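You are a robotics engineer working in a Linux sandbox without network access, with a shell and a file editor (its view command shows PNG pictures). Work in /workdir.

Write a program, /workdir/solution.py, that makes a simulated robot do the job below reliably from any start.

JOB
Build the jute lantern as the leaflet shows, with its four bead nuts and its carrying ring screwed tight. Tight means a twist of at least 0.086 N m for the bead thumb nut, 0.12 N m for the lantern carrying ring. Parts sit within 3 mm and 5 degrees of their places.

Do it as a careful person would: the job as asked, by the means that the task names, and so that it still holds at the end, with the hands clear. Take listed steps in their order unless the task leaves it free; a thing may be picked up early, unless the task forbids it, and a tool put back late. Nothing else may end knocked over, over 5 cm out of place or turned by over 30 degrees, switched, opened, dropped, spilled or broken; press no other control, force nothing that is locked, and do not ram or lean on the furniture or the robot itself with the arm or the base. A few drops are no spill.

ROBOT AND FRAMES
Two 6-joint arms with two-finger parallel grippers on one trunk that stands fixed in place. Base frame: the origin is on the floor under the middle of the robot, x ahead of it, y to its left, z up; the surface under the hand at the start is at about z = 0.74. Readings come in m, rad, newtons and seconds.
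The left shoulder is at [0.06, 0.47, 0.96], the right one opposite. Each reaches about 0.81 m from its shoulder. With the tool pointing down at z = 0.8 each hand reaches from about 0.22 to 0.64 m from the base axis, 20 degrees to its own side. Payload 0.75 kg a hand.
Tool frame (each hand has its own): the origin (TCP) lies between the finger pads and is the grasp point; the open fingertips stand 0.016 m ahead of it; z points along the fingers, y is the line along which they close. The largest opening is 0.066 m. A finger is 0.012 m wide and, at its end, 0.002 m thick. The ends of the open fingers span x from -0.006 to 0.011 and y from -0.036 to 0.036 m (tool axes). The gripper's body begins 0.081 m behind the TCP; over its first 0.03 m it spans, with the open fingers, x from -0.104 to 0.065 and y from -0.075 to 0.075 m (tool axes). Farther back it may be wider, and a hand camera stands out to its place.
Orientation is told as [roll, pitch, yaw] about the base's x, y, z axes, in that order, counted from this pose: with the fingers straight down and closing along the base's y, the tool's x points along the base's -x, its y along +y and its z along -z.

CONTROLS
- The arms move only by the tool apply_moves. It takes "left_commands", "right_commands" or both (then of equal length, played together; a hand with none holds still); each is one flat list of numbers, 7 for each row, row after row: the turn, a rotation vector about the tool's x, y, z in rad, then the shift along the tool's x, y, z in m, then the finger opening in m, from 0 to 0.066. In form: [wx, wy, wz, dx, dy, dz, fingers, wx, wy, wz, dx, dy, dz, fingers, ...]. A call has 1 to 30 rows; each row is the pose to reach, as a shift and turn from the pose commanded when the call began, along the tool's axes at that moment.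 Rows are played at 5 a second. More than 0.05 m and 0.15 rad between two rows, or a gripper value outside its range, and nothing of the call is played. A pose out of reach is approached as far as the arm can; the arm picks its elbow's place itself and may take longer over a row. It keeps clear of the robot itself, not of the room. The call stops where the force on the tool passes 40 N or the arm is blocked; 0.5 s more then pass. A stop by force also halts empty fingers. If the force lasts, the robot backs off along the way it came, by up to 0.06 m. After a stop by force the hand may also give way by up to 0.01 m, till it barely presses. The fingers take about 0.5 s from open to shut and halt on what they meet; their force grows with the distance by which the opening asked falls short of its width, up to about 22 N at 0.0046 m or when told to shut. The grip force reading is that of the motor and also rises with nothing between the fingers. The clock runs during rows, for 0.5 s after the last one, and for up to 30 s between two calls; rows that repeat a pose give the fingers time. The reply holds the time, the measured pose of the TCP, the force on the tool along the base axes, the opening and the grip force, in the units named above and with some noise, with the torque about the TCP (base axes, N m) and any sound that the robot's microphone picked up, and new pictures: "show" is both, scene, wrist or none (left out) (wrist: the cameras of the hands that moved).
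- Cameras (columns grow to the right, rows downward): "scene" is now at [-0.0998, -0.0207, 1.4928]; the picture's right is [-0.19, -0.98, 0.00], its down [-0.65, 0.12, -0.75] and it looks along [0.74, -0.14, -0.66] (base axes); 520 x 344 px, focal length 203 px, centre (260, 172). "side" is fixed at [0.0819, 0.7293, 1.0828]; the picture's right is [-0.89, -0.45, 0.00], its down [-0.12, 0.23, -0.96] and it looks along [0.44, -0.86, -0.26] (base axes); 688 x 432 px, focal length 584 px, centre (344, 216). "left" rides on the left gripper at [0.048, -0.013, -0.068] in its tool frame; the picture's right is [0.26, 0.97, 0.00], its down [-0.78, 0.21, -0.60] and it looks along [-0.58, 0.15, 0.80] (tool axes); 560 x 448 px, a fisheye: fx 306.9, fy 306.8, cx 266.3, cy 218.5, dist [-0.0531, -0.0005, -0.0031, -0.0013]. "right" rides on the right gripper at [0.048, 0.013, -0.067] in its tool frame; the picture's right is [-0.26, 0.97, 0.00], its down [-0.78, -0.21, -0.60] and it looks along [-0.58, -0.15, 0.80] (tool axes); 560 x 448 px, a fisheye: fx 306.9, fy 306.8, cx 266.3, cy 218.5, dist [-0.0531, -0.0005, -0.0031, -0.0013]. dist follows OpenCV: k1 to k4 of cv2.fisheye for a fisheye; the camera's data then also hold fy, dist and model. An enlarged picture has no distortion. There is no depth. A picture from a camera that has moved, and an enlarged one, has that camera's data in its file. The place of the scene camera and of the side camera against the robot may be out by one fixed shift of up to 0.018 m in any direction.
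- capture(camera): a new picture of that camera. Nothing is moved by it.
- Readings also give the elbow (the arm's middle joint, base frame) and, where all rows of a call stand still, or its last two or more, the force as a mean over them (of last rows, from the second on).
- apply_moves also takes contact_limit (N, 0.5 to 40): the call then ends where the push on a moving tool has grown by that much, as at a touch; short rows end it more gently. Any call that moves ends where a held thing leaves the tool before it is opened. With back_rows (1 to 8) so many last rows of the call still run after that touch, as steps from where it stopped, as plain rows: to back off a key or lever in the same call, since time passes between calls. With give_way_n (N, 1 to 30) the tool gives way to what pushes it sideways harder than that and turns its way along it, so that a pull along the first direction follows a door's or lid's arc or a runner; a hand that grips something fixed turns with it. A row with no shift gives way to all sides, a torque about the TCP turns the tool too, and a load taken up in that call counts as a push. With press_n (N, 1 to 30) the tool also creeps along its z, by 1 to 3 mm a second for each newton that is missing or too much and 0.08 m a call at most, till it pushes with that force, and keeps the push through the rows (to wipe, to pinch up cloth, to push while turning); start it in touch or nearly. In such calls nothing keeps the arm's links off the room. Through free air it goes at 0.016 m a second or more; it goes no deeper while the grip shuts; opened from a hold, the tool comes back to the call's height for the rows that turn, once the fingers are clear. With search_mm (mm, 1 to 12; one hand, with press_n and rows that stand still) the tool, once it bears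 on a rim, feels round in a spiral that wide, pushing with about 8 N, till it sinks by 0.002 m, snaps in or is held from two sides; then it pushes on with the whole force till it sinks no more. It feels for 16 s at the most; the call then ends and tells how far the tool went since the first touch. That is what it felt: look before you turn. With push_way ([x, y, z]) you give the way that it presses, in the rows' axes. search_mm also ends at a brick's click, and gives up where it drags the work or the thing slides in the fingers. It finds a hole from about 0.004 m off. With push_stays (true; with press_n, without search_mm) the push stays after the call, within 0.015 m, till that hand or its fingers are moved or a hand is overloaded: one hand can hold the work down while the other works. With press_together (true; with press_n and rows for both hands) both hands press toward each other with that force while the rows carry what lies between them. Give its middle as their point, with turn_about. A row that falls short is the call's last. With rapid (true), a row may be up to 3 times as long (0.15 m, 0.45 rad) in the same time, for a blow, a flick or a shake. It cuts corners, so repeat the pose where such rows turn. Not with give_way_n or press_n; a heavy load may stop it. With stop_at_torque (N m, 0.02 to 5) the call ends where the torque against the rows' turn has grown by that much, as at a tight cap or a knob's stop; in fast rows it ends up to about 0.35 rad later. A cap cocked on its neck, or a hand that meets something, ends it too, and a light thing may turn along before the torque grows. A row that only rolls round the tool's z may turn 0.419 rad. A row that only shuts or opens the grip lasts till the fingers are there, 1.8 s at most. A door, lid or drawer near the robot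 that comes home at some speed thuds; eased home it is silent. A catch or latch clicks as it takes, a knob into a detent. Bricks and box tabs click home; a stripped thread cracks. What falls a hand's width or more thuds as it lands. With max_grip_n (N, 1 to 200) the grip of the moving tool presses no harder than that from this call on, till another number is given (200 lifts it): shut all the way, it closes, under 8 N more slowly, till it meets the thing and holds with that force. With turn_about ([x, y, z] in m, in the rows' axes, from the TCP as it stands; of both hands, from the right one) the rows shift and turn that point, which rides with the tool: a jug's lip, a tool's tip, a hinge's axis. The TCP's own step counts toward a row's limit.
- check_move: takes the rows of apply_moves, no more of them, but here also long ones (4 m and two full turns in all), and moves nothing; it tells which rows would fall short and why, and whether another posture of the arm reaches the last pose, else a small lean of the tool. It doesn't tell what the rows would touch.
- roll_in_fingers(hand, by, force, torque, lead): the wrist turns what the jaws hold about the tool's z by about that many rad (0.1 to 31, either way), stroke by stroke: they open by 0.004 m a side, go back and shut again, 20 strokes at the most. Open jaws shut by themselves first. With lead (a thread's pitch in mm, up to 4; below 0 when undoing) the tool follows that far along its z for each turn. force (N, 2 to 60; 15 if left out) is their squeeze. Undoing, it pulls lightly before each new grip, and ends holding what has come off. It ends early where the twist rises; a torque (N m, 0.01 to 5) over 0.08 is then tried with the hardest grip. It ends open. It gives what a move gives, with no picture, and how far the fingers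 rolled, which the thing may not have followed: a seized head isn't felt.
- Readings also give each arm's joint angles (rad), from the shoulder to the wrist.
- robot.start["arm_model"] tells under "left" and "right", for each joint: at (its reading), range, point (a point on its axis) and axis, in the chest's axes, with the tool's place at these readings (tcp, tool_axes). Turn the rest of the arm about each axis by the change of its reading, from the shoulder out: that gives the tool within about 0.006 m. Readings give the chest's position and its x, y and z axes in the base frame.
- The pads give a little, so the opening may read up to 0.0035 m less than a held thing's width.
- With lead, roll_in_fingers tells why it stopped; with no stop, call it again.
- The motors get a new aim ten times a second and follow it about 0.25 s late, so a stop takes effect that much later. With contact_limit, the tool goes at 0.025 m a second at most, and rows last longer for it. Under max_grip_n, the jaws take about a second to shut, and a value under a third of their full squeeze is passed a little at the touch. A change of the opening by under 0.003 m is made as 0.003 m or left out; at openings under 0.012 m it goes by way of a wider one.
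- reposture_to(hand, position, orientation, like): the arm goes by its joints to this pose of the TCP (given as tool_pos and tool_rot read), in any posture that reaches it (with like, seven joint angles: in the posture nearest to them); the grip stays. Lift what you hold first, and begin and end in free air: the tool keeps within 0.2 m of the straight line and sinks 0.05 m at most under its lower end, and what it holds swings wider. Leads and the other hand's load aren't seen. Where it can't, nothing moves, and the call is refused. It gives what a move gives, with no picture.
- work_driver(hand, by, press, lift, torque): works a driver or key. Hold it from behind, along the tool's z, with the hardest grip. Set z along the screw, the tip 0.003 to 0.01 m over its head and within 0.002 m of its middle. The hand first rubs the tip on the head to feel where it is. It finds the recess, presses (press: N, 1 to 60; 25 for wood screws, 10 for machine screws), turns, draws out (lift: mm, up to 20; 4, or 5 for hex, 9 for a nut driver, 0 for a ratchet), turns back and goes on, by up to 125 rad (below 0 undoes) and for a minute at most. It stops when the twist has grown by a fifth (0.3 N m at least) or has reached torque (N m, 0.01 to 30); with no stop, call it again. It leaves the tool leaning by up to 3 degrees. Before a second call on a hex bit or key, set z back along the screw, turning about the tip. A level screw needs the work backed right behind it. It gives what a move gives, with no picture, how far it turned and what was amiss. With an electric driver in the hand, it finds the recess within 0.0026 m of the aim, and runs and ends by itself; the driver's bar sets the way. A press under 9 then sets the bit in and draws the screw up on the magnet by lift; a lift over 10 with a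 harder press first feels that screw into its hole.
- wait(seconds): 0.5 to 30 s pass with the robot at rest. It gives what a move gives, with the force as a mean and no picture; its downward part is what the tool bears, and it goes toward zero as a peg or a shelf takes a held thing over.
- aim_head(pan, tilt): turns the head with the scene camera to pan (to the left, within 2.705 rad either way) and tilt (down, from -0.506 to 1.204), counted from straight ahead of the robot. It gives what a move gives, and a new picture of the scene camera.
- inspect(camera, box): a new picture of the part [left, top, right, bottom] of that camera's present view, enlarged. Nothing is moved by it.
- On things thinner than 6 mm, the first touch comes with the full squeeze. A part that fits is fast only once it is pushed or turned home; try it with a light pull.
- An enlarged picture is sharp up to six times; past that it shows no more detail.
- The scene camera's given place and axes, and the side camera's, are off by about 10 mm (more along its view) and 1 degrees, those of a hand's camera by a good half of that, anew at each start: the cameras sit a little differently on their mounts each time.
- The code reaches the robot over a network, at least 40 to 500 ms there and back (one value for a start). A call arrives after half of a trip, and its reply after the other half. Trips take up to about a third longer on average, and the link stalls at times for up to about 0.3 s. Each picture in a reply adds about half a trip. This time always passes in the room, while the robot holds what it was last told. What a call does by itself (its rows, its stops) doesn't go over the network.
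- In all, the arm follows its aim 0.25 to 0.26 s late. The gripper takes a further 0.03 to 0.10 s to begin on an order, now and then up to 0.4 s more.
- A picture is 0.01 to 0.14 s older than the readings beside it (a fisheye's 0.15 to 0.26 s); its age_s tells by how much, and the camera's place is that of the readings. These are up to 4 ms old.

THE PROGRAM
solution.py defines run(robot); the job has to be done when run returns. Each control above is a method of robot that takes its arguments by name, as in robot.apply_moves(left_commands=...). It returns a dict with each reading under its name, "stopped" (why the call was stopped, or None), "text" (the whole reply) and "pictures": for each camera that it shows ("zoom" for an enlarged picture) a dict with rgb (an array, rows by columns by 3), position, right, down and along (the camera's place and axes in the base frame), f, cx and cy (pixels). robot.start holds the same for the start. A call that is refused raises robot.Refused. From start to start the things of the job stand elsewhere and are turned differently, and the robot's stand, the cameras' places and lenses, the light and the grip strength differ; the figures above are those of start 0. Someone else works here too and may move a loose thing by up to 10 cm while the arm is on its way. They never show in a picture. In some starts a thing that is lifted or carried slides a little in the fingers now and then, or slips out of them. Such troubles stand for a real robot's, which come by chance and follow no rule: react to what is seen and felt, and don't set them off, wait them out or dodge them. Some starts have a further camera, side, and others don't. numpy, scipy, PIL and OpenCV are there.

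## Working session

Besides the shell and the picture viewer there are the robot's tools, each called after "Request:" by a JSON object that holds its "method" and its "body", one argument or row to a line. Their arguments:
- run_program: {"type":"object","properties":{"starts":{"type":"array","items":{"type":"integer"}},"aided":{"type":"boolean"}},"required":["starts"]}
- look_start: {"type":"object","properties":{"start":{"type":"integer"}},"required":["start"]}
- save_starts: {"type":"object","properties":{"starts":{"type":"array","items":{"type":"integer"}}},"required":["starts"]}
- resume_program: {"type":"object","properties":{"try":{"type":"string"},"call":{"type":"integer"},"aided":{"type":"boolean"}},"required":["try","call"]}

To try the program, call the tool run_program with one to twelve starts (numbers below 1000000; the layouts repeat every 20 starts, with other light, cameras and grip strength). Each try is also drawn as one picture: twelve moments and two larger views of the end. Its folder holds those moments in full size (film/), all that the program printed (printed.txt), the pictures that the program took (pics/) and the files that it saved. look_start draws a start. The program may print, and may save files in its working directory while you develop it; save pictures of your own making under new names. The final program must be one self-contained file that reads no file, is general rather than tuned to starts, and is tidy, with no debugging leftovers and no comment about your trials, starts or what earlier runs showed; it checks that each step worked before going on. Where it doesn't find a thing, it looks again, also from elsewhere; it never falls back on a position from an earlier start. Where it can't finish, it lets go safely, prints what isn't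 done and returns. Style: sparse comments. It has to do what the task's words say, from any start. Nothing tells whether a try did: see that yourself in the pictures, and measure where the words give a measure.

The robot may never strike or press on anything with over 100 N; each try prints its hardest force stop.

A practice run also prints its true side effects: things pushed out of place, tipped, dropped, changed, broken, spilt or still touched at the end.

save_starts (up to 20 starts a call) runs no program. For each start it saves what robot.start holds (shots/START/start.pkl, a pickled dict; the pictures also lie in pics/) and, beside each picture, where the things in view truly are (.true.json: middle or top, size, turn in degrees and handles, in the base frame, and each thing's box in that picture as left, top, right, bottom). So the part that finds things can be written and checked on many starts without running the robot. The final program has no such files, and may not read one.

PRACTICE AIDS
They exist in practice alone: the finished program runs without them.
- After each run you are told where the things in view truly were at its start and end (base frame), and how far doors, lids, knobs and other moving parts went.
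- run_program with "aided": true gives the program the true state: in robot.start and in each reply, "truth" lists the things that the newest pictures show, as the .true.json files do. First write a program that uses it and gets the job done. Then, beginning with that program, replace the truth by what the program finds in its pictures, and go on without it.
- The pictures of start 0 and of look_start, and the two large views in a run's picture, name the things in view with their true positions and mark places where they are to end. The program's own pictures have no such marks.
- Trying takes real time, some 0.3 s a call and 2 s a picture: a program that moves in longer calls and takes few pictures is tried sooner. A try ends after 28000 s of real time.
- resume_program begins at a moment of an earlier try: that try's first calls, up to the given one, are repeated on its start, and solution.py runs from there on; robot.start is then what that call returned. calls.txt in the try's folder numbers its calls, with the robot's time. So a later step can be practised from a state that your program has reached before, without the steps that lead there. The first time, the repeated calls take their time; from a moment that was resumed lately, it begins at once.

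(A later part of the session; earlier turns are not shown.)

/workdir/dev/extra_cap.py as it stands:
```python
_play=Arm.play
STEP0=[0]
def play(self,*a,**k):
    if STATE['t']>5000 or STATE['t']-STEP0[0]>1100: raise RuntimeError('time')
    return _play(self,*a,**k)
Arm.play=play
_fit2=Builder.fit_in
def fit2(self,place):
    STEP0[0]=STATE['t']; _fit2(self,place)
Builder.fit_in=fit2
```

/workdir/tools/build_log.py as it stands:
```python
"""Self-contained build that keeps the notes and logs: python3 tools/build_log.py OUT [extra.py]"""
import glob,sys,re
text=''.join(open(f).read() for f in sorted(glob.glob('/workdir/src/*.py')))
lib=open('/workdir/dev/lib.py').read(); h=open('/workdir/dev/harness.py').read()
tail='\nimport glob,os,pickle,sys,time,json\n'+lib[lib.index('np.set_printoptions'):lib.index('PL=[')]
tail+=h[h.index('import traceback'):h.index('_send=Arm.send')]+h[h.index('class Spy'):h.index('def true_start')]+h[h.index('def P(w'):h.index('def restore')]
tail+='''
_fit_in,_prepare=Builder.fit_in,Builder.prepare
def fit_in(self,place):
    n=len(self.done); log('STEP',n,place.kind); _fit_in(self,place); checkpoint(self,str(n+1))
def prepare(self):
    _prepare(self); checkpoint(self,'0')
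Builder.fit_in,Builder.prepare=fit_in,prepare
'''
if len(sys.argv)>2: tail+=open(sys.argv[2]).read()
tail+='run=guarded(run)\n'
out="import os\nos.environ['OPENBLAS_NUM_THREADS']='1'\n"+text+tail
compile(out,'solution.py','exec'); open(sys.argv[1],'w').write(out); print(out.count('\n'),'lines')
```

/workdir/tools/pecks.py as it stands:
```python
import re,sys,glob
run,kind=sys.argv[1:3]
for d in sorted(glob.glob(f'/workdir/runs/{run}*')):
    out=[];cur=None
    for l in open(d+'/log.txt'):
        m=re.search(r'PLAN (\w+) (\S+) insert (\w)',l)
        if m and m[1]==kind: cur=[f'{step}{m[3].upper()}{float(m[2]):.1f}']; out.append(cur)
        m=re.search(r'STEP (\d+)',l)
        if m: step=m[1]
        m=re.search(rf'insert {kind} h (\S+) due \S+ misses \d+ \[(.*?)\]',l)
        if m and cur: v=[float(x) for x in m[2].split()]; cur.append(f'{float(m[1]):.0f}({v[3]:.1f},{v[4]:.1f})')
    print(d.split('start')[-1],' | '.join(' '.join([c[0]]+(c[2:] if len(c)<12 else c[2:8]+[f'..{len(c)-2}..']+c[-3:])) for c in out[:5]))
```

Request:
{"method": "run_program", "body": {
  "starts": [101,105,106,109,113,54,107,110]
}}

```text
start 101: the program ran to its end; ended at 771 s after 467 calls; force stops 0; side effects: none; picture: runs/022_start101/film.png
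truly, at the start (base frame, m): brass candle socket middle [0.478, 0.235, 0.758], turned -5.0 degrees; battery candle middle [0.479, -0.422, 0.777], turned 36.0 degrees; grooved lantern post middle [0.425, 0.155, 0.802], turned 90.0 degrees; grooved lantern post middle [0.425, 0.09, 0.802], turned 180.0 degrees; grooved lantern post middle [0.425, -0.18, 0.802], turned 90.0 degrees; grooved lantern post middle [0.425, -0.245, 0.802], turned 180.0 degrees; rosette panel middle [0.535, 0.29, 0.8], turned -90.0 degrees; rosette panel middle [0.635, -0.38, 0.8], turned -90.0 degrees; lattice panel middle [0.535, -0.38, 0.8], turned -90.0 degrees; lattice panel middle [0.635, 0.29, 0.8], turned -90.0 degrees; lantern top plate middle [0.59, 0.145, 0.761], turned -90.0 degrees; lantern roof middle [0.579, -0.22, 0.787], turned -73.0 degrees; bead thumb nut middle [0.356, 0.261, 0.752], turned 158.0 degrees; bead thumb nut middle [0.368, -0.042, 0.756], turned -43.0 degrees; bead thumb nut middle [0.38, 0.18, 0.756], turned 96.0 degrees; bead thumb nut middle [0.347, -0.162, 0.75], turned -97.0 degrees
truly, at the end (base frame, m): brass candle socket middle [0.478, 0.235, 0.758], turned -5.0 degrees; battery candle middle [0.479, -0.422, 0.777], turned 36.0 degrees; grooved lantern post middle [0.425, 0.155, 0.802], turned 90.0 degrees; grooved lantern post middle [0.425, 0.09, 0.802], turned 180.0 degrees; grooved lantern post middle [0.425, -0.18, 0.802], turned 90.0 degrees; grooved lantern post middle [0.425, -0.245, 0.802], turned 180.0 degrees; rosette panel middle [0.535, 0.29, 0.8], turned -90.0 degrees; rosette panel middle [0.635, -0.38, 0.8], turned -90.0 degrees; lattice panel middle [0.535, -0.38, 0.8], turned -90.0 degrees; lattice panel middle [0.635,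 0.29, 0.8], turned -90.0 degrees; lantern top plate middle [0.59, 0.145, 0.761], turned -90.0 degrees; lantern roof middle [0.579, -0.22, 0.787], turned -73.0 degrees; bead thumb nut middle [0.509, -0.091, 0.887], turned -66.0 degrees; bead thumb nut middle [0.601, -0.092, 0.887], turned -14.0 degrees; bead thumb nut middle [0.51, 0.001, 0.882], turned 145.0 degrees; bead thumb nut middle [0.602, 0.0, 0.887], turned 175.0 degrees
The lantern is built.
calls 467 robot s 769.1 cpu 40 MB 235

start 105: the program ran to its end; ended at 555 s after 399 calls; force stops 0; side effects: none; picture: runs/022_start105/film.png
truly, at the start (base frame, m): brass candle socket middle [0.413, 0.119, 0.758], turned 77.0 degrees; battery candle middle [0.543, -0.468, 0.777], turned 28.0 degrees; grooved lantern post middle [0.375, 0.055, 0.802], turned 90.0 degrees; grooved lantern post middle [0.375, -0.01, 0.802], turned 180.0 degrees; grooved lantern post middle [0.375, -0.28, 0.802], turned 90.0 degrees; grooved lantern post middle [0.375, -0.345, 0.802], turned 180.0 degrees; rosette panel middle [0.485, 0.19, 0.8], turned -90.0 degrees; rosette panel middle [0.585, -0.48, 0.8], turned -90.0 degrees; lattice panel middle [0.485, -0.48, 0.8], turned -90.0 degrees; lattice panel middle [0.585, 0.19, 0.8], turned -90.0 degrees; lantern top plate middle [0.54, 0.045, 0.761], turned -90.0 degrees; lantern roof middle [0.517, -0.345, 0.787], turned 178.0 degrees; bead thumb nut middle [0.297, -0.189, 0.75], turned 93.0 degrees; bead thumb nut middle [0.336, 0.062, 0.756], turned -29.0 degrees; bead thumb nut middle [0.316, -0.349, 0.756], turned 149.0 degrees; bead thumb nut middle [0.417, -0.29, 0.756], turned 39.0 degrees
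truly, at the end (base frame, m): brass candle socket middle [0.413, 0.119, 0.758], turned 76.0 degrees; battery candle middle [0.543, -0.468, 0.777], turned 28.0 degrees; grooved lantern post middle [0.375, 0.055, 0.802], turned 90.0 degrees; grooved lantern post middle [0.375, -0.01, 0.802], turned 180.0 degrees; grooved lantern post middle [0.375, -0.28, 0.802], turned 90.0 degrees; grooved lantern post middle [0.375, -0.345, 0.802], turned 180.0 degrees; rosette panel middle [0.485, 0.19, 0.8], turned -90.0 degrees; rosette panel middle [0.585, -0.48, 0.8], turned -90.0 degrees; lattice panel middle [0.485, -0.48, 0.8], turned -90.0 degrees; lattice panel middle [0.585, 0.19, 0.8], turned -90.0 degrees; lantern top plate middle [0.54, 0.045, 0.761], turned -90.0 degrees; lantern roof middle [0.517, -0.345, 0.787], turned 178.0 degrees; bead thumb nut middle [0.551, -0.191, 0.887], turned -59.0 degrees; bead thumb nut middle [0.552, -0.099, 0.887], turned -12.0 degrees; bead thumb nut middle [0.46, -0.098, 0.882], turned 179.0 degrees; bead thumb nut middle [0.459, -0.19, 0.887], turned 156.0 degrees
The lantern is built.
calls 399 robot s 554.6 cpu 32 MB 234

start 106: the program ran to its end; ended at 941 s after 492 calls; force stops 0; side effects: none; picture: runs/022_start106/film.png
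truly, at the start (base frame, m): brass candle socket middle [0.406, 0.264, 0.758], turned 32.0 degrees; battery candle middle [0.626, -0.409, 0.777], turned 117.0 degrees; grooved lantern post middle [0.375, 0.105, 0.802], turned 90.0 degrees; grooved lantern post middle [0.375, 0.04, 0.802], turned 180.0 degrees; grooved lantern post middle [0.375, -0.23, 0.802], turned 90.0 degrees; grooved lantern post middle [0.375, -0.295, 0.802], turned 180.0 degrees; rosette panel middle [0.485, 0.24, 0.8], turned -90.0 degrees; rosette panel middle [0.585, -0.43, 0.8], turned -90.0 degrees; lattice panel middle [0.485, -0.43, 0.8], turned -90.0 degrees; lattice panel middle [0.585, 0.24, 0.8], turned -90.0 degrees; lantern top plate middle [0.54, 0.095, 0.761], turned -90.0 degrees; lantern roof middle [0.54, -0.285, 0.787], turned -90.0 degrees; bead thumb nut middle [0.423, 0.127, 0.756], turned -133.0 degrees; bead thumb nut middle [0.334, -0.296, 0.756], turned 72.0 degrees; bead thumb nut middle [0.297, -0.063, 0.75], turned 100.0 degrees; bead thumb nut middle [0.33, -0.21, 0.756], turned -51.0 degrees
truly, at the end (base frame, m): brass candle socket middle [0.406, 0.264, 0.758], turned 32.0 degrees; battery candle middle [0.626, -0.409, 0.777], turned 117.0 degrees; grooved lantern post middle [0.375, 0.105, 0.802], turned 90.0 degrees; grooved lantern post middle [0.375, 0.04, 0.802], turned 180.0 degrees; grooved lantern post middle [0.375, -0.23, 0.802], turned 90.0 degrees; grooved lantern post middle [0.375, -0.295, 0.802], turned 180.0 degrees; rosette panel middle [0.485, 0.24, 0.8], turned -90.0 degrees; rosette panel middle [0.585, -0.43, 0.8], turned -90.0 degrees; lattice panel middle [0.485, -0.43, 0.8], turned -90.0 degrees; lattice panel middle [0.585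, 0.24, 0.8], turned -90.0 degrees; lantern top plate middle [0.54, 0.095, 0.761], turned -90.0 degrees; lantern roof middle [0.54, -0.285, 0.787], turned -90.0 degrees; bead thumb nut middle [0.458, -0.14, 0.887], turned -120.0 degrees; bead thumb nut middle [0.458, -0.048, 0.887], turned 91.0 degrees; bead thumb nut middle [0.55, -0.048, 0.882], turned -34.0 degrees; bead thumb nut middle [0.55, -0.14, 0.887], turned 74.0 degrees
The lantern is built.
calls 492 robot s 937.8 cpu 37 MB 263

start 109: the program ran to its end; ended at 784 s after 406 calls; force stops 0; side effects: none; picture: runs/022_start109/film.png
truly, at the start (base frame, m): brass candle socket middle [0.411, 0.255, 0.756], turned 133.0 degrees; battery candle middle [0.375, -0.405, 0.777], turned 113.0 degrees; grooved lantern post middle [0.375, 0.055, 0.802], turned 90.0 degrees; grooved lantern post middle [0.375, -0.01, 0.802], turned -180.0 degrees; grooved lantern post middle [0.375, -0.28, 0.802], turned 90.0 degrees; grooved lantern post middle [0.375, -0.345, 0.802], turned -180.0 degrees; rosette panel middle [0.485, 0.19, 0.8], turned -90.0 degrees; rosette panel middle [0.585, -0.48, 0.8], turned -90.0 degrees; lattice panel middle [0.485, -0.48, 0.8], turned -90.0 degrees; lattice panel middle [0.585, 0.19, 0.8], turned -90.0 degrees; lantern top plate middle [0.54, 0.045, 0.761], turned -90.0 degrees; lantern roof middle [0.527, -0.324, 0.787], turned 89.0 degrees; bead thumb nut middle [0.297, 0.056, 0.75], turned 90.0 degrees; bead thumb nut middle [0.328, -0.103, 0.756], turned 16.0 degrees; bead thumb nut middle [0.319, -0.383, 0.756], turned -94.0 degrees; bead thumb nut middle [0.321, -0.482, 0.756], turned 24.0 degrees
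truly, at the end (base frame, m): brass candle socket middle [0.411, 0.256, 0.755], turned 133.0 degrees; battery candle middle [0.375, -0.405, 0.777], turned 113.0 degrees; grooved lantern post middle [0.375, 0.055, 0.802], turned 90.0 degrees; grooved lantern post middle [0.375, -0.01, 0.802], turned -180.0 degrees; grooved lantern post middle [0.375, -0.28, 0.802], turned 90.0 degrees; grooved lantern post middle [0.375, -0.345, 0.802], turned -180.0 degrees; rosette panel middle [0.485, 0.19, 0.8], turned -90.0 degrees; rosette panel middle [0.585, -0.48, 0.8], turned -90.0 degrees; lattice panel middle [0.485, -0.48, 0.8], turned -90.0 degrees; lattice panel middle [0.585, 0.19, 0.8], turned -90.0 degrees; lantern top plate middle [0.54, 0.045, 0.761], turned -90.0 degrees; lantern roof middle [0.527, -0.324, 0.787], turned 89.0 degrees; bead thumb nut middle [0.552, -0.099, 0.887], turned -72.0 degrees; bead thumb nut middle [0.55, -0.191, 0.887], turned -29.0 degrees; bead thumb nut middle [0.46, -0.098, 0.882], turned -177.0 degrees; bead thumb nut middle [0.458, -0.19, 0.887], turned 129.0 degrees
The lantern is built.
calls 406 robot s 779.9 cpu 39 MB 230

start 113: the program ran to its end; ended at 703 s after 396 calls; force stops 0; side effects: none; picture: runs/022_start113/film.png
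truly, at the start (base frame, m): brass candle socket middle [0.399, 0.243, 0.758], turned 4.0 degrees; battery candle middle [0.347, -0.555, 0.768], turned 26.0 degrees; grooved lantern post middle [0.375, 0.055, 0.802], turned 90.0 degrees; grooved lantern post middle [0.375, -0.01, 0.802], turned 180.0 degrees; grooved lantern post middle [0.375, -0.28, 0.802], turned 90.0 degrees; grooved lantern post middle [0.375, -0.345, 0.802], turned 180.0 degrees; rosette panel middle [0.485, 0.19, 0.8], turned -90.0 degrees; rosette panel middle [0.585, -0.48, 0.8], turned -90.0 degrees; lattice panel middle [0.485, -0.48, 0.8], turned -90.0 degrees; lattice panel middle [0.585, 0.19, 0.8], turned -90.0 degrees; lantern top plate middle [0.54, 0.045, 0.761], turned -90.0 degrees; lantern roof middle [0.54, -0.335, 0.787], turned -90.0 degrees; bead thumb nut middle [0.296, -0.199, 0.75], turned -96.0 degrees; bead thumb nut middle [0.317, 0.103, 0.756], turned -44.0 degrees; bead thumb nut middle [0.434, -0.31, 0.756], turned 57.0 degrees; bead thumb nut middle [0.34, -0.117, 0.756], turned -88.0 degrees
truly, at the end (base frame, m): brass candle socket middle [0.399, 0.243, 0.758], turned 4.0 degrees; battery candle middle [0.347, -0.555, 0.768], turned 26.0 degrees; grooved lantern post middle [0.375, 0.055, 0.802], turned 90.0 degrees; grooved lantern post middle [0.375, -0.01, 0.802], turned 180.0 degrees; grooved lantern post middle [0.375, -0.28, 0.802], turned 90.0 degrees; grooved lantern post middle [0.375, -0.345, 0.802], turned 180.0 degrees; rosette panel middle [0.485, 0.19, 0.8], turned -90.0 degrees; rosette panel middle [0.585, -0.48, 0.8], turned -90.0 degrees; lattice panel middle [0.485, -0.48, 0.8], turned -90.0 degrees; lattice panel middle [0.585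, 0.19, 0.8], turned -90.0 degrees; lantern top plate middle [0.54, 0.045, 0.761], turned -90.0 degrees; lantern roof middle [0.54, -0.335, 0.787], turned -90.0 degrees; bead thumb nut middle [0.551, -0.19, 0.887], turned -123.0 degrees; bead thumb nut middle [0.459, -0.098, 0.882], turned -42.0 degrees; bead thumb nut middle [0.459, -0.19, 0.887], turned -172.0 degrees; bead thumb nut middle [0.551, -0.098, 0.887], turned 124.0 degrees
The lantern is built.
calls 396 robot s 700.4 cpu 34 MB 257

start 54: the program ran to its end; ended at 759 s after 564 calls; force stops 0; side effects: none; picture: runs/022_start54/film.png
truly, at the start (base frame, m): brass candle socket middle [0.633, 0.218, 0.758], turned -167.0 degrees; battery candle middle [0.406, -0.354, 0.777], turned -108.0 degrees; grooved lantern post middle [0.375, 0.105, 0.802], turned 90.0 degrees; grooved lantern post middle [0.375, 0.04, 0.802], turned -180.0 degrees; grooved lantern post middle [0.375, -0.23, 0.802], turned 90.0 degrees; grooved lantern post middle [0.375, -0.295, 0.802], turned -180.0 degrees; rosette panel middle [0.485, 0.24, 0.8], turned -90.0 degrees; rosette panel middle [0.585, -0.43, 0.8], turned -90.0 degrees; lattice panel middle [0.485, -0.43, 0.8], turned -90.0 degrees; lattice panel middle [0.585, 0.24, 0.8], turned -90.0 degrees; lantern top plate middle [0.54, 0.095, 0.761], turned -90.0 degrees; lantern roof middle [0.548, -0.27, 0.787], turned -80.0 degrees; bead thumb nut middle [0.324, -0.031, 0.756], turned 28.0 degrees; bead thumb nut middle [0.306, -0.38, 0.752], turned 60.0 degrees; bead thumb nut middle [0.325, -0.289, 0.756], turned -138.0 degrees; bead thumb nut middle [0.3, 0.094, 0.75], turned 87.0 degrees
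truly, at the end (base frame, m): brass candle socket middle [0.633, 0.218, 0.758], turned -167.0 degrees; battery candle middle [0.406, -0.354, 0.777], turned -108.0 degrees; grooved lantern post middle [0.375, 0.105, 0.802], turned 90.0 degrees; grooved lantern post middle [0.375, 0.04, 0.802], turned -180.0 degrees; grooved lantern post middle [0.375, -0.23, 0.802], turned 90.0 degrees; grooved lantern post middle [0.375, -0.295, 0.802], turned -180.0 degrees; rosette panel middle [0.485, 0.24, 0.8], turned -90.0 degrees; rosette panel middle [0.585, -0.43, 0.8], turned -90.0 degrees; lattice panel middle [0.485, -0.43, 0.8], turned -90.0 degrees; lattice panel middle [0.585, 0.24, 0.8], turned -90.0 degrees; lantern top plate middle [0.54, 0.095, 0.761], turned -90.0 degrees; lantern roof middle [0.548, -0.27, 0.787], turned -80.0 degrees; bead thumb nut middle [0.551, -0.049, 0.882], turned -34.0 degrees; bead thumb nut middle [0.459, -0.05, 0.887], turned -108.0 degrees; bead thumb nut middle [0.551, -0.141, 0.887], turned -93.0 degrees; bead thumb nut middle [0.459, -0.142, 0.887], turned -179.0 degrees
The lantern is built.
calls 564 robot s 758.8 cpu 45 MB 243

start 107: the program ran to its end; ended at 642 s after 382 calls; force stops 0; side effects: none; picture: runs/022_start107/film.png
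truly, at the start (base frame, m): brass candle socket middle [0.532, 0.187, 0.758], turned 162.0 degrees; battery candle middle [0.654, -0.466, 0.773], turned -81.0 degrees; grooved lantern post middle [0.375, 0.005, 0.802], turned 90.0 degrees; grooved lantern post middle [0.375, -0.06, 0.802], turned 180.0 degrees; grooved lantern post middle [0.375, -0.33, 0.802], turned 90.0 degrees; grooved lantern post middle [0.375, -0.395, 0.802], turned 180.0 degrees; rosette panel middle [0.485, 0.14, 0.8], turned -90.0 degrees; rosette panel middle [0.585, -0.53, 0.8], turned -90.0 degrees; lattice panel middle [0.485, -0.53, 0.8], turned -90.0 degrees; lattice panel middle [0.585, 0.14, 0.8], turned -90.0 degrees; lantern top plate middle [0.54, -0.005, 0.761], turned -90.0 degrees; lantern roof middle [0.54, -0.385, 0.787], turned -90.0 degrees; bead thumb nut middle [0.453, -0.291, 0.756], turned 126.0 degrees; bead thumb nut middle [0.445, -0.336, 0.756], turned -44.0 degrees; bead thumb nut middle [0.317, -0.257, 0.756], turned 58.0 degrees; bead thumb nut middle [0.336, 0.034, 0.756], turned 64.0 degrees
truly, at the end (base frame, m): brass candle socket middle [0.532, 0.187, 0.758], turned 162.0 degrees; battery candle middle [0.654, -0.466, 0.773], turned -81.0 degrees; grooved lantern post middle [0.375, 0.005, 0.802], turned 90.0 degrees; grooved lantern post middle [0.375, -0.06, 0.802], turned 180.0 degrees; grooved lantern post middle [0.375, -0.33, 0.802], turned 90.0 degrees; grooved lantern post middle [0.375, -0.395, 0.802], turned 180.0 degrees; rosette panel middle [0.485, 0.14, 0.8], turned -90.0 degrees; rosette panel middle [0.585, -0.53, 0.8], turned -90.0 degrees; lattice panel middle [0.485, -0.53, 0.8], turned -90.0 degrees; lattice panel middle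 [0.585, 0.14, 0.8], turned -90.0 degrees; lantern top plate middle [0.54, -0.005, 0.761], turned -90.0 degrees; lantern roof middle [0.54, -0.385, 0.787], turned -90.0 degrees; bead thumb nut middle [0.552, -0.149, 0.887], turned 58.0 degrees; bead thumb nut middle [0.551, -0.241, 0.887], turned -136.0 degrees; bead thumb nut middle [0.459, -0.241, 0.887], turned -77.0 degrees; bead thumb nut middle [0.46, -0.149, 0.882], turned -112.0 degrees
The lantern is built.
calls 382 robot s 639.9 cpu 32 MB 232

start 110: the program ran to its end; ended at 620 s after 410 calls; force stops 0; side effects: none; picture: runs/022_start110/film.png
truly, at the start (base frame, m): brass candle socket middle [0.304, 0.162, 0.758], turned 35.0 degrees; battery candle middle [0.495, -0.505, 0.777], turned 107.0 degrees; grooved lantern post middle [0.325, 0.005, 0.802], turned 90.0 degrees; grooved lantern post middle [0.325, -0.06, 0.802], turned 180.0 degrees; grooved lantern post middle [0.325, -0.33, 0.802], turned 90.0 degrees; grooved lantern post middle [0.325, -0.395, 0.802], turned 180.0 degrees; rosette panel middle [0.435, 0.14, 0.8], turned -90.0 degrees; rosette panel middle [0.535, -0.53, 0.8], turned -90.0 degrees; lattice panel middle [0.435, -0.53, 0.8], turned -90.0 degrees; lattice panel middle [0.535, 0.14, 0.8], turned -90.0 degrees; lantern top plate middle [0.49, -0.005, 0.761], turned -90.0 degrees; lantern roof middle [0.49, -0.385, 0.787], turned -90.0 degrees; bead thumb nut middle [0.282, -0.054, 0.756], turned 174.0 degrees; bead thumb nut middle [0.376, -0.35, 0.756], turned 25.0 degrees; bead thumb nut middle [0.383, -0.424, 0.756], turned 162.0 degrees; bead thumb nut middle [0.343, -0.447, 0.756], turned 36.0 degrees
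truly, at the end (base frame, m): brass candle socket middle [0.304, 0.162, 0.758], turned 35.0 degrees; battery candle middle [0.495, -0.505, 0.777], turned 107.0 degrees; grooved lantern post middle [0.325, 0.005, 0.802], turned 90.0 degrees; grooved lantern post middle [0.355, 0.075, 0.802], turned 0.0 degrees; grooved lantern post middle [0.325, -0.33, 0.802], turned 90.0 degrees; grooved lantern post middle [0.325, -0.395, 0.802], turned 180.0 degrees; rosette panel middle [0.435, 0.14, 0.8], turned -90.0 degrees; rosette panel middle [0.535, -0.53, 0.8], turned -90.0 degrees; lattice panel middle [0.435, -0.53, 0.8], turned -90.0 degrees; lattice panel middle [0.535, 0.14, 0.8], turned -90.0 degrees; lantern top plate middle [0.49, -0.005, 0.761], turned -90.0 degrees; lantern roof middle [0.49, -0.385, 0.787], turned -90.0 degrees; bead thumb nut middle [0.409, -0.24, 0.887], turned 141.0 degrees; bead thumb nut middle [0.409, -0.148, 0.887], turned -76.0 degrees; bead thumb nut middle [0.501, -0.24, 0.887], turned 148.0 degrees; bead thumb nut middle [0.501, -0.148, 0.882], turned 23.0 degrees
The lantern is built.
calls 410 robot s 619.0 cpu 36 MB 235
```

```bash
cd /workdir; for s in 101 105 106 109 113 54 107 110; do echo "== $s"; grep -E "SYNC|TROUBLE|ARC|STOPPED" runs/022_start$s/log.txt | sed -n '3,$p' | cut -c1-200 | head -14; done
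```

```text
== 101
[249 360s] ARC nut left 40.00 -352.00 -464.00
== 105
[232 313s] ARC nut right 0.00 136.00 -80.00
[246 343s] STOPPED stopped in row 5 (right hand): the torque grew by the amount asked; the commanded pose is now the measured one
[247 343s] SYNC moved [-0.   0.   0.  -0.2 -0.2  0.2] dq [-0.03 -1.5   2.08  0.   -0.58 -0.07] lag [ 0.31 26.79  8.13 -2.15 -0.76 -0.44] dt 0.80
[270 376s] STOPPED stopped in row 3 (right hand): the torque grew by the amount asked; the commanded pose is now the measured one
[271 377s] SYNC moved [-0.12  0.07  0.17 -0.1  -0.1   0.09] dq [ 0.22  1.54 -3.16 -0.67  3.94 -2.57] lag [ 0.46 27.79  5.86 -3.2   1.4  -2.83] dt 0.80
== 106
[117 194s] ARC nut right 40.00 96.00 -20.00
== 109
[256 479s] ARC nut right 0.00 136.00 -80.00
== 113
[225 378s] ARC nut right 0.00 136.00 -80.00
== 54
[147 156s] ARC nut right 40.00 96.00 -16.00
[216 290s] STOPPED stopped in row 7 (right hand): the torque grew by the amount asked; the commanded pose is now the measured one
[217 291s] SYNC moved [-0.11  0.16  0.06 -0.28 -0.53 -0.32] dq [-0.79  0.15 -0.53 -0.93  4.24  0.46] lag [-0.21 25.58 11.69 -4.01  3.02 -1.24] dt 0.80
[472 665s] TROUBLE Trouble('the nut is not where it was')
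== 107
[238 379s] ARC nut right 0.00 136.00 -80.00
== 110
[124 167s] ARC nut right 0.00 -216.00 -432.00
```

```bash
cd /workdir && python3 tools/pecks.py 022 nut | head -50; cat tools/strokes.py | head -30
```

```text
101 0R0.5 1(0.0,-0.5) | 1R0.3 8(2.0,0.2) 6(-0.1,-0.3) -0(0.1,0.0) | 2L0.3 2(0.2,0.1) -0(0.0,0.3) | 3L0.5 3(0.0,0.7) -0(-0.0,0.1)
105 0R0.2 3(-0.2,0.2) -1(0.1,-0.2) | 1R0.7 4(-0.1,0.8) 1(-0.2,-0.2) | 2R0.1 -0(-0.2,-0.2) | 3R0.2 8(-0.5,0.3) 2(0.0,-0.6) -1(0.2,-0.5)
106 0R0.8 1(0.3,-0.3) | 1R0.1 -0(0.0,0.1) | 2R0.1 8(-0.2,-0.0) 3(-0.2,-0.3) -0(0.0,0.0) | 3L1.5 -1(-0.3,-0.0)
107 0R0.1 2(-0.2,-0.9) -1(0.1,-0.2) | 1R0.1 2(-0.3,-0.6) -0(0.4,-0.2) | 2R0.1 3(-0.4,-0.2) -1(0.1,-0.2) | 3R0.1 3(0.2,0.3) -0(0.2,-0.2)
109 0R0.8 4(0.7,0.0) -1(0.1,-0.1) | 1R0.1 8(0.4,-1.2) 8(-0.1,-0.5) -1(-0.0,-0.2) | 2R0.1 3(-0.1,-0.8) -0(0.1,-0.3) | 3R0.1 1(-0.1,-0.3)
110 0R0.1 2(-0.6,-0.1) -1(0.3,-0.0) | 1R0.1 2(-0.1,-0.8) -0(0.3,-0.1) | 2R0.1 3(-0.0,0.6) -0(0.2,0.1) | 3R0.1 4(-0.6,-0.3) -0(-0.1,-0.2)
113 0R0.2 0(0.0,-0.3) | 1R0.6 -0(0.2,-0.1) | 2R0.1 4(-0.4,0.7) -1(-0.0,0.0) | 3R0.1 3(-0.6,-0.2) -1(0.3,-0.4)
54 0R0.2 8(-0.1,-0.6) 8(-0.8,1.9) 7(1.6,1.2) -1(0.0,0.4) | 1R0.1 8(-1.2,0.5) 7(0.8,0.5) -1(1.6,0.1) | 2R0.2 3(0.6,-0.8) -1(0.3,0.1) | 3L1.0 8(-2.5,-2.9) 8(-1.0,-1.9) 8(0.1,-1.2) 6(0.2,-0.0) -1(0.1,-0.2)
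import re,sys,glob
for d in sorted(glob.glob(f'/workdir/runs/{sys.argv[1]}*')):
    cur=None;tw=[]
    def out():
        if cur: print(d.split('start')[-1],cur[0],f'n={len(cur)-1} {t-t0}s',' '.join(cur[-int(sys.argv[2]):]))
    for l in open(d+'/log.txt'):
        m=re.match(r'\[\d+ (\d+)s\]',l)
        if not m: continue
        now=int(m[1])
        m=re.search(r'ARC (\w+) (\w)\w* (\S+) (\S+) (\S+)',l)
        if m: out(); t0=t=now; cur=[f'{m[1]}{m[2].upper()} tilt{float(m[3]):.0f} arc{float(m[4])-float(m[5]):.0f}']
        m=re.search(r'turn \S+ twist (\S+)',l)
        if m: tw.append(float(m[1]))
        m=re.search(r'STROKE turns (\S+) height (\S+) tight (\w)\w* felt (\d) over (\S+)',l)
        if m: t=now; cur.append(f'{float(m[1]):.1f}/h{float(m[2]):.1f}/{-100*min(tw):.0f}{"T"*(m[3]=="T")}'); tw=[]
    out()
```

```bash
cd /workdir && python3 tools/strokes.py 022 12; python3 tools/pecks.py 022 nut | tail -1; grep -E "STROKE|turn|shut|STOPPED" runs/022_start105/log.txt | cut -c1-170 | head -70
```

```text
101 nutL tilt40 arc112 n=23 324s 3.7/h1.6/-3 4.0/h1.3/4 4.4/h1.1/-1 4.7/h0.8/-3 5.0/h0.5/3 5.3/h0.3/-6 5.6/h0.1/-2 5.9/h0.0/-0 6.2/h-0.1/8 6.2/h-0.3/23T 6.3/h-0.3/24T 6.3/h-0.3/21T
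105 nutR tilt0 arc216 n=14 162s 1.3/h4.1/-2 1.9/h3.5/2 1.9/h3.4/-1T 2.5/h2.9/0 3.1/h2.2/2 3.8/h1.8/3 4.3/h1.4/4 5.0/h0.9/-0 5.5/h0.5/5 6.1/h0.1/15T 6.2/h-0.0/25T 6.3/h0.2/15T
106 nutR tilt40 arc116 n=22 395s 3.5/h1.5/2 3.9/h1.2/-4 4.2/h0.9/7 4.5/h0.7/7 4.8/h0.6/0 5.2/h0.3/7 5.5/h0.1/7 5.8/h-0.1/4 6.1/h-0.9/15 6.4/h-0.3/28T 6.5/h-0.4/16T 6.7/h-0.4/18T
107 nutR tilt0 arc216 n=13 180s 1.2/h4.0/1 1.8/h3.5/-1 2.4/h3.0/4 3.0/h2.5/-0 3.6/h2.0/4 4.2/h1.5/2 4.8/h1.1/5 5.4/h0.7/5 6.0/h0.3/24 6.1/h0.0/23T 6.1/h0.1/18T 6.2/h0.3/17T
109 nutR tilt0 arc216 n=13 213s 1.2/h4.0/-0 1.8/h3.5/-3 2.4/h3.2/-1 3.0/h2.7/1 3.6/h2.0/0 4.2/h1.6/3 4.8/h1.1/-2 5.4/h0.6/3 6.0/h-0.0/19 6.1/h0.1/20T 6.2/h0.1/18T 6.3/h0.1/16T
110 nutR tilt0 arc216 n=13 175s 1.2/h3.9/1 1.8/h3.4/3 2.4/h2.9/2 3.0/h2.4/6 3.6/h1.8/4 4.2/h1.4/6 4.8/h0.9/5 5.4/h0.5/1 6.0/h-0.1/11 6.2/h-0.3/18T 6.2/h-0.1/17T 6.3/h-0.1/19T
113 nutR tilt0 arc216 n=13 194s 1.2/h4.1/3 1.8/h3.6/10 2.4/h3.1/2 3.0/h2.6/2 3.6/h1.9/3 4.2/h1.5/5 4.8/h1.2/2 5.4/h0.8/4 6.0/h0.3/17 6.1/h0.2/18T 6.2/h0.3/16T 6.2/h0.3/21T
54 nutR tilt40 arc112 n=23 319s 3.5/h1.2/-4 3.8/h1.0/-1 4.1/h0.6/-3 4.5/h0.3/-16 4.8/h0.1/-7 5.1/h-0.0/-5 5.4/h0.0/-10 5.7/h0.0/-4 6.0/h-0.7/12 6.1/h-1.0/24T 6.2/h-0.7/15T 6.2/h-0.5/12T
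54 0R0.2 8(-0.1,-0.6) 8(-0.8,1.9) 7(1.6,1.2) -1(0.0,0.4) | 1R0.1 8(-1.2,0.5) 7(0.8,0.5) -1(1.6,0.1) | 2R0.2 3(0.6,-0.8) -1(0.3,0.1) | 3L1.0 8(-2.5,-2.9) 8(-1.0,-1.9) 8(0.1,-1.2) 6(0.2,-0.0) -1(0.1,-0.2)
[241 330s] shut gap 19.7 F 17.7 f [-1.7 -0.7 -0.5] m [ 0.18 -0.1   0.01]
[242 334s]    turn -80.00 twist -0.04 False gap 19.4 F 19.2 f [10.6  9.9  0.7] m [-0.06  0.1   0.04] lag [  0.49 -43.31  -5.79   0.68   4.38   6.77]
[244 339s] STROKE turns 0.60 height 4.38 tight False felt 0 over 0.00
[245 341s] shut gap 19.4 F 18.8 f [11.8 10.1 -0.3] m [-0.16  0.3   0.01]
[246 343s] STOPPED stopped in row 5 (right hand): the torque grew by the amount asked; the commanded pose is now the measured one
[247 343s]    turn 97.95 twist -0.02 True gap 19.4 F 18.9 f [-6.3 -4.8 -0.1] m [ 0.17 -0.18  0.02] lag [ -0.31 -26.79  -8.13   2.15   0.76   0.44]
[252 346s] STROKE turns 0.71 height 4.57 tight True felt 0 over 0.00
[255 350s] shut gap 19.4 F 19.4 f [-9.6 -9.   0.4] m [ 0.04 -0.06  0.02]
[256 354s]    turn -80.00 twist 0.02 False gap 19.4 F 19.1 f [6.4 5.8 0.4] m [ 0.12 -0.13 -0.02] lag [  1.24 -51.48   3.81   1.54  -5.09  13.43]
[258 359s] STROKE turns 1.31 height 4.12 tight False felt 0 over 0.00
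[259 360s] shut gap 19.4 F 18.4 f [11.3 10.1  1.2] m [-0.15  0.28  0.04]
[260 365s]    turn -80.00 twist -0.02 False gap 19.4 F 18.1 f [6.8 5.2 0.3] m [-0.02 -0.01  0.02] lag [  2.63 -49.64   2.03  -0.4   -4.09  11.51]
[265 370s] STROKE turns 1.91 height 3.47 tight False felt 0 over 0.00
[269 375s] shut gap 19.4 F 18.8 f [-4.1 -3.8  1.3] m [-0.05 -0.09  0.01]
[270 376s] STOPPED stopped in row 3 (right hand): the torque grew by the amount asked; the commanded pose is now the measured one
[271 377s]    turn 120.61 twist 0.01 True gap 19.4 F 19.0 f [-6.3 -3.5 -2.6] m [ 0.1  -0.27 -0.01] lag [ -0.46 -27.79  -5.86   3.2   -1.4    2.83]
[276 380s] STROKE turns 1.95 height 3.35 tight True felt 0 over 0.00
[277 382s] shut gap 20.0 F 18.8 f [7.4 5.3 0.3] m [ 0.   -0.07  0.  ]
[278 386s]    turn -80.00 twist -0.00 False gap 20.0 F 19.0 f [4.2 2.9 0. ] m [ 0.18 -0.07  0.  ] lag [  2.65 -46.93  -3.81  -1.32  -1.77  10.91]
[280 392s] STROKE turns 2.55 height 2.90 tight False felt 0 over 0.00
[281 393s] shut gap 20.2 F 17.3 f [1.5 0.6 0.4] m [ 0.1  -0.15 -0.01]
[282 396s]    turn -80.00 twist -0.02 False gap 20.2 F 17.8 f [7.4 6.3 0. ] m [ 0.   -0.02  0.02] lag [  1.21 -48.25  -0.95   2.44  -3.12  13.6 ]
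[287 402s] STROKE turns 3.15 height 2.25 tight False felt 0 over 0.00
[288 404s] shut gap 20.0 F 17.4 f [5.3 3.4 0.2] m [ 0.11 -0.15  0.  ]
[289 408s]    turn -80.00 twist -0.03 False gap 20.0 F 17.6 f [11.4  8.8  0.6] m [-0.07  0.21  0.03] lag [  1.32 -48.03  -2.62   0.84  -2.79   5.64]
[291 413s] STROKE turns 3.75 height 1.80 tight False felt 0 over 0.00
[292 414s] shut gap 20.0 F 17.2 f [2.7 1.9 0.2] m [-0.03 -0.13 -0.03]
[293 418s]    turn -80.00 twist -0.04 False gap 20.0 F 17.2 f [7.1 7.5 0.2] m [0.02 0.08 0.04] lag [  1.86 -48.68  -0.26  -0.99  -3.3   12.61]
[298 424s] STROKE turns 4.35 height 1.36 tight False felt 0 over 0.00
[299 426s] shut gap 19.9 F 18.5 f [12.5  9.4  0.4] m [-0.1   0.04  0.03]
[300 430s]    turn -80.00 twist 0.00 False gap 19.9 F 18.0 f [4.6 3.2 1. ] m [ 0.16 -0.14  0.  ] lag [  1.58 -48.59  -1.2    0.88  -3.14   9.56]
[302 436s] STROKE turns 4.95 height 0.91 tight False felt 0 over 0.00
[303 437s] shut gap 19.9 F 18.8 f [ 8.9  7.2 -0.7] m [0.   0.21 0.03]
[304 442s]    turn -80.00 twist -0.05 False gap 19.4 F 19.5 f [8.7 6.8 0.7] m [-0.19  0.08  0.05] lag [  2.17 -51.7    2.41   1.59  -7.25   8.47]
[309 448s] STROKE turns 5.55 height 0.46 tight False felt 0 over 0.00
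[310 449s] shut gap 19.4 F 18.0 f [7.4 6.2 0.6] m [-0.06 -0.04 -0.03]
[311 454s]    turn -62.56 twist -0.08 False gap 19.9 F 20.4 f [ 8.   5.8 -0.1] m [ 0.1  -0.15  0.08] lag [  2.22 -47.66  -0.7    0.89   0.47  16.11]
[312 455s]    turn -74.02 twist -0.15 False gap 19.4 F 18.5 f [12.6  9.7 -0.2] m [-0.01  0.    0.15] lag [  2.09 -48.47   0.85   0.51   1.77  21.41]
[317 460s] STROKE turns 6.13 height 0.13 tight True felt 1 over 0.03
[319 463s] shut gap 19.7 F 18.0 f [-1.8 -0.4  0.8] m [-0.2   0.11  0.  ]
[320 464s]    turn 124.54 twist -0.14 False gap 20.2 F 19.6 f [ 8.5  7.3 -0.6] m [-0.11  0.09  0.14] lag [ -2.79 -52.01   4.12   1.5   -7.96  18.92]
[321 465s]    turn 113.08 twist -0.02 False gap 19.7 F 18.2 f [8.2 7.9 5. ] m [-0.09  0.16  0.02] lag [ -3.15 -24.07  -6.79   1.58   3.63   9.94]
[322 466s]    turn 101.62 twist -0.25 False gap 19.6 F 17.4 f [-8.1 -7.1  0.7] m [ 0.13 -0.18  0.25] lag [-2.34 -8.5  -8.36 -0.43  1.39 23.43]
[327 469s] STROKE turns 6.23 height -0.01 tight True felt 2 over 0.13
[328 471s] shut gap 19.7 F 19.7 f [ 8.9  8.1 -0.3] m [-0.1  -0.03  0.  ]
[329 472s]    turn 124.54 twist -0.15 False gap 20.0 F 20.6 f [-6.6 -5.3  0.2] m [-0.03  0.03  0.15] lag [ -5.13  -0.05 -19.51   1.14   6.86  13.71]
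[334 475s] STROKE turns 6.26 height 0.17 tight True felt 3 over 0.16
```

```bash
cd /workdir && grep -n "STEP 3" runs/022_start54/log.txt; awk '/STEP 3/{f=1} f' runs/022_start54/log.txt | cut -c1-230 | head -70
```

```text
223:[457 631s] STEP 3 nut
[457 631s] STEP 3 nut
[463 648s] look52 q=0.73 s[ 0.   -0.   -0.   -0.01  0.03 -0.  ] base [-0.16  0.11  0.55] 0.0s
[468 657s] look53 q=0.58 l[ 0.01 -0.01  0.    0.04 -0.02 -0.05] s[ 0.   -0.   -0.    0.1   0.02  0.01] base [-0.16  0.11  0.55] 0.1s
[468 657s] GONE nut [-204.12  189.53   -1.57] 1.00 1.00
[469 657s] FOUND nut 0.83 0.49 1.00 p[-205.24  188.22    0.13] lean[56.8  -5.58] yaw83.6
[469 657s] EXAMINED nut p[-205.52  188.72    0.98] lean[56.85 -5.1 ] yaw83.7
[469 657s] PLAN nut 2.49 pick left
[472 665s] look54 q=0.73 l[-0.    0.    0.    0.2  -0.01  0.04] base [-0.16  0.11  0.55] 0.1s
[472 665s]     nut 0.12/90 p[-210.45  188.57    0.12] lean[-56.88   4.88] yaw-3.7 d [-0.   -0.06  0.23 -4.93 -0.15 -0.87]
[472 665s] TROUBLE Trouble('the nut is not where it was')
[473 665s] look55 q=0.77 s[-0.    0.   -0.   -0.04  0.02  0.03] base [-0.18  0.88  0.37] 0.0s
[477 675s] look56 q=0.73 s[-0.   -0.   -0.    0.    0.01  0.02] base [-0.17  0.65  0.39] 0.0s
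[477 675s] GONE nut [-210.45  188.57    0.12] 1.00 0.19
[478 675s] FOUND nut 0.79 0.49 1.00 p[-212.98  241.53    1.17] lean[ 53.89 -19.42] yaw70.6
[482 683s] look57 q=0.55 l[-0.01  0.02  0.   -0.06 -0.08 -0.05] s[ 0.   -0.   -0.    0.07  0.01  0.01] base [-0.17  0.65  0.39] 0.1s
[482 683s] GONE nut [-212.98  241.53    1.17] 1.00 1.00
[483 683s] FOUND nut 0.83 0.55 1.00 p[-212.72  241.69    1.23] lean[ 54.95 -15.34] yaw71.4
[483 683s] EXAMINED nut p[-212.68  241.54    0.98] lean[ 54.77 -16.15] yaw70.3
[483 683s] PLAN nut 1.47 pick left
[487 694s] look58 q=0.85 l[ 0.04  0.1  -0.01 -1.16 -0.42  0.09] base [-0.17  0.65  0.39] 0.1s
[487 694s]     nut 0.79/90 p[-213.07  241.31    1.82] lean[ 54.8  -16.14] yaw160.3 d [-0.09 -0.32  0.02 -0.39 -0.24  0.84]
[492 700s] grip nut 18.90 20.50 [-0.69 -0.2  -0.49  2.16 -2.62  3.76]
[495 703s] look59 q=0.86 l[-0.02 -0.01 -0.    0.02 -0.03 -0.01] base [-0.17  0.65  0.39] 0.1s
[495 703s]     nut 0.81/72 p[-213.94  238.56   41.12] lean[ 54.97 -15.98] yaw160.2 d [-0.48 -1.64  0.68 -0.98  0.05  0.6 ]
[495 703s] PLAN nut 0.99 insert left
[503 718s] look60 q=0.74 l[-0.03 -0.06 -0.03 -0.03  0.3  -0.19] r[ 0.01  0.03  0.02 -0.12  0.11  0.07] s[-0.    0.   -0.    0.03 -0.01  0.01] base [-0.19  0.25  0.32] 0.2s
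[503 718s]     nut 0.77/145 p[-46.36 -48.13 158.21] lean[-0.1   0.43] yaw149.4 d [-0.21 -1.08 -0.01  0.19  0.32 -0.23]
[503 718s] insert nut h 19.19 due inf misses 0 [-0.43 -0.1  -0.37 -0.45 -2.6 ] [ 0.01 -0.01  0.16]
[514 726s] look61 q=0.74 l[-0.01 -0.04 -0.    0.06  0.01  0.04] r[0.   0.01 0.01 0.01 0.06 0.02] s[ 0.    0.    0.    0.02 -0.03  0.02] base [-0.19  0.2   0.33] 0.2s
[514 726s]     nut 0.77/147 p[-48.4  -48.44 147.  ] lean[-0.27  0.33] yaw149.2 d [ 0.09 -0.16 -0.01  0.28 -0.07 -0.03]
[514 726s] insert nut h 7.94 due 7.50 misses 0 [-0.32 -0.27 -0.61 -2.45 -2.94] [-0.01  0.12 -0.2 ]
[527 735s] look62 q=0.74 l[ 0.   -0.02 -0.01 -0.03  0.05 -0.04] r[ 0.    0.    0.    0.01  0.03 -0.  ] s[ 0.    0.    0.    0.01 -0.02  0.  ] base [-0.19  0.17  0.36] 0.2s
[527 735s]     nut 0.76/145 p[-46.94 -47.32 146.91] lean[-0.13 -0.05] yaw151.7 d [ 0.25  0.   -0.   -0.03  0.07  0.01]
[527 735s] insert nut h 7.89 due 7.50 misses 1 [ 0.05 -0.14  1.86 -0.96 -1.85] [-0.1   0.09 -0.2 ]
[540 745s] look63 q=0.76 l[ 0.01  0.02 -0.01 -0.05  0.05 -0.12] r[-0.    0.    0.    0.02  0.05 -0.01] s[-0.    0.   -0.    0.01 -0.01  0.  ] base [ 0.24 -0.11 -0.15] 0.2s
[540 745s]     nut 0.76/149 p[-45.8  -47.56 146.75] lean[-0.19  0.16] yaw147.5 d [ 0.22  0.11 -0.   -0.02  0.05 -0.22]
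[540 745s] insert nut h 7.72 due 7.50 misses 2 [-0.15 -0.19 -2.71  0.12 -1.23] [-0.01 -0.13  0.08]
[550 751s] look64 q=0.75 l[-0.04 -0.03 -0.02 -0.02 -0.    0.08] r[ 0.   -0.   -0.    0.02  0.03  0.03] s[ 0.    0.    0.    0.05 -0.07  0.07] base [ 0.36 -0.17 -0.3 ] 0.2s
[550 751s]     nut 0.76/149 p[-45.72 -46.59 144.63] lean[-0.33  0.24] yaw150.3 d [ 0.06 -0.23 -0.   -0.11 -0.08  0.07]
[550 751s] insert nut h 5.61 due 7.50 misses 3 [-0.24 -0.33 -0.03  0.16 -0.02] [ 0.02 -0.02 -0.06]
[556 754s] look65 q=0.75 l[ 0.    0.01 -0.01 -0.01  0.2  -0.12] r[-0.   -0.    0.   -0.02  0.04 -0.  ] s[ 0.    0.    0.    0.02  0.07 -0.01] base [ 0.34 -0.15 -0.4 ] 0.2s
[556 754s]     nut 0.76/145 p[-45.73 -46.94 138.3 ] lean[-0.62 -0.35] yaw150.3 d [ 0.06 -0.24 -0.    0.31 -0.03 -0.13]
[556 754s] insert nut h -0.75 due 1.50 misses 0 [ 0.34 -0.62 -0.08  0.14 -0.25] [ 0.11  0.01 -0.16]
[564 759s] look66 q=0.76 l[-0.01  0.02 -0.01 -0.09 -0.03  0.03] r[ 0.01 -0.   -0.   -0.01 -0.    0.02] s[ 0.    0.   -0.    0.03 -0.02  0.03] base [ 0.44 -0.15 -0.42] 0.2s
[564 759s]     nut 0.80/190 p[-45.81 -46.85 138.56] lean[-1.04 -0.7 ] yaw150.1 d [ 0.34 -0.4  -0.    0.02 -0.15  0.34]
[564 759s] PLACED nut 0.80 0.09 -0.46 1.26
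[564 759s] CHECKPOINT 4
```

```bash
cd /workdir && python3 tools/build_log.py solution.py dev/extra_cap.py && rm -rf /tmp/src_023 && cp -r src /tmp/src_023; df -h /workdir | tail -1; du -sh runs
```

```text
2472 lines
/dev/vda        252G  4.1G   78G   6% /
2.6G	runs
```

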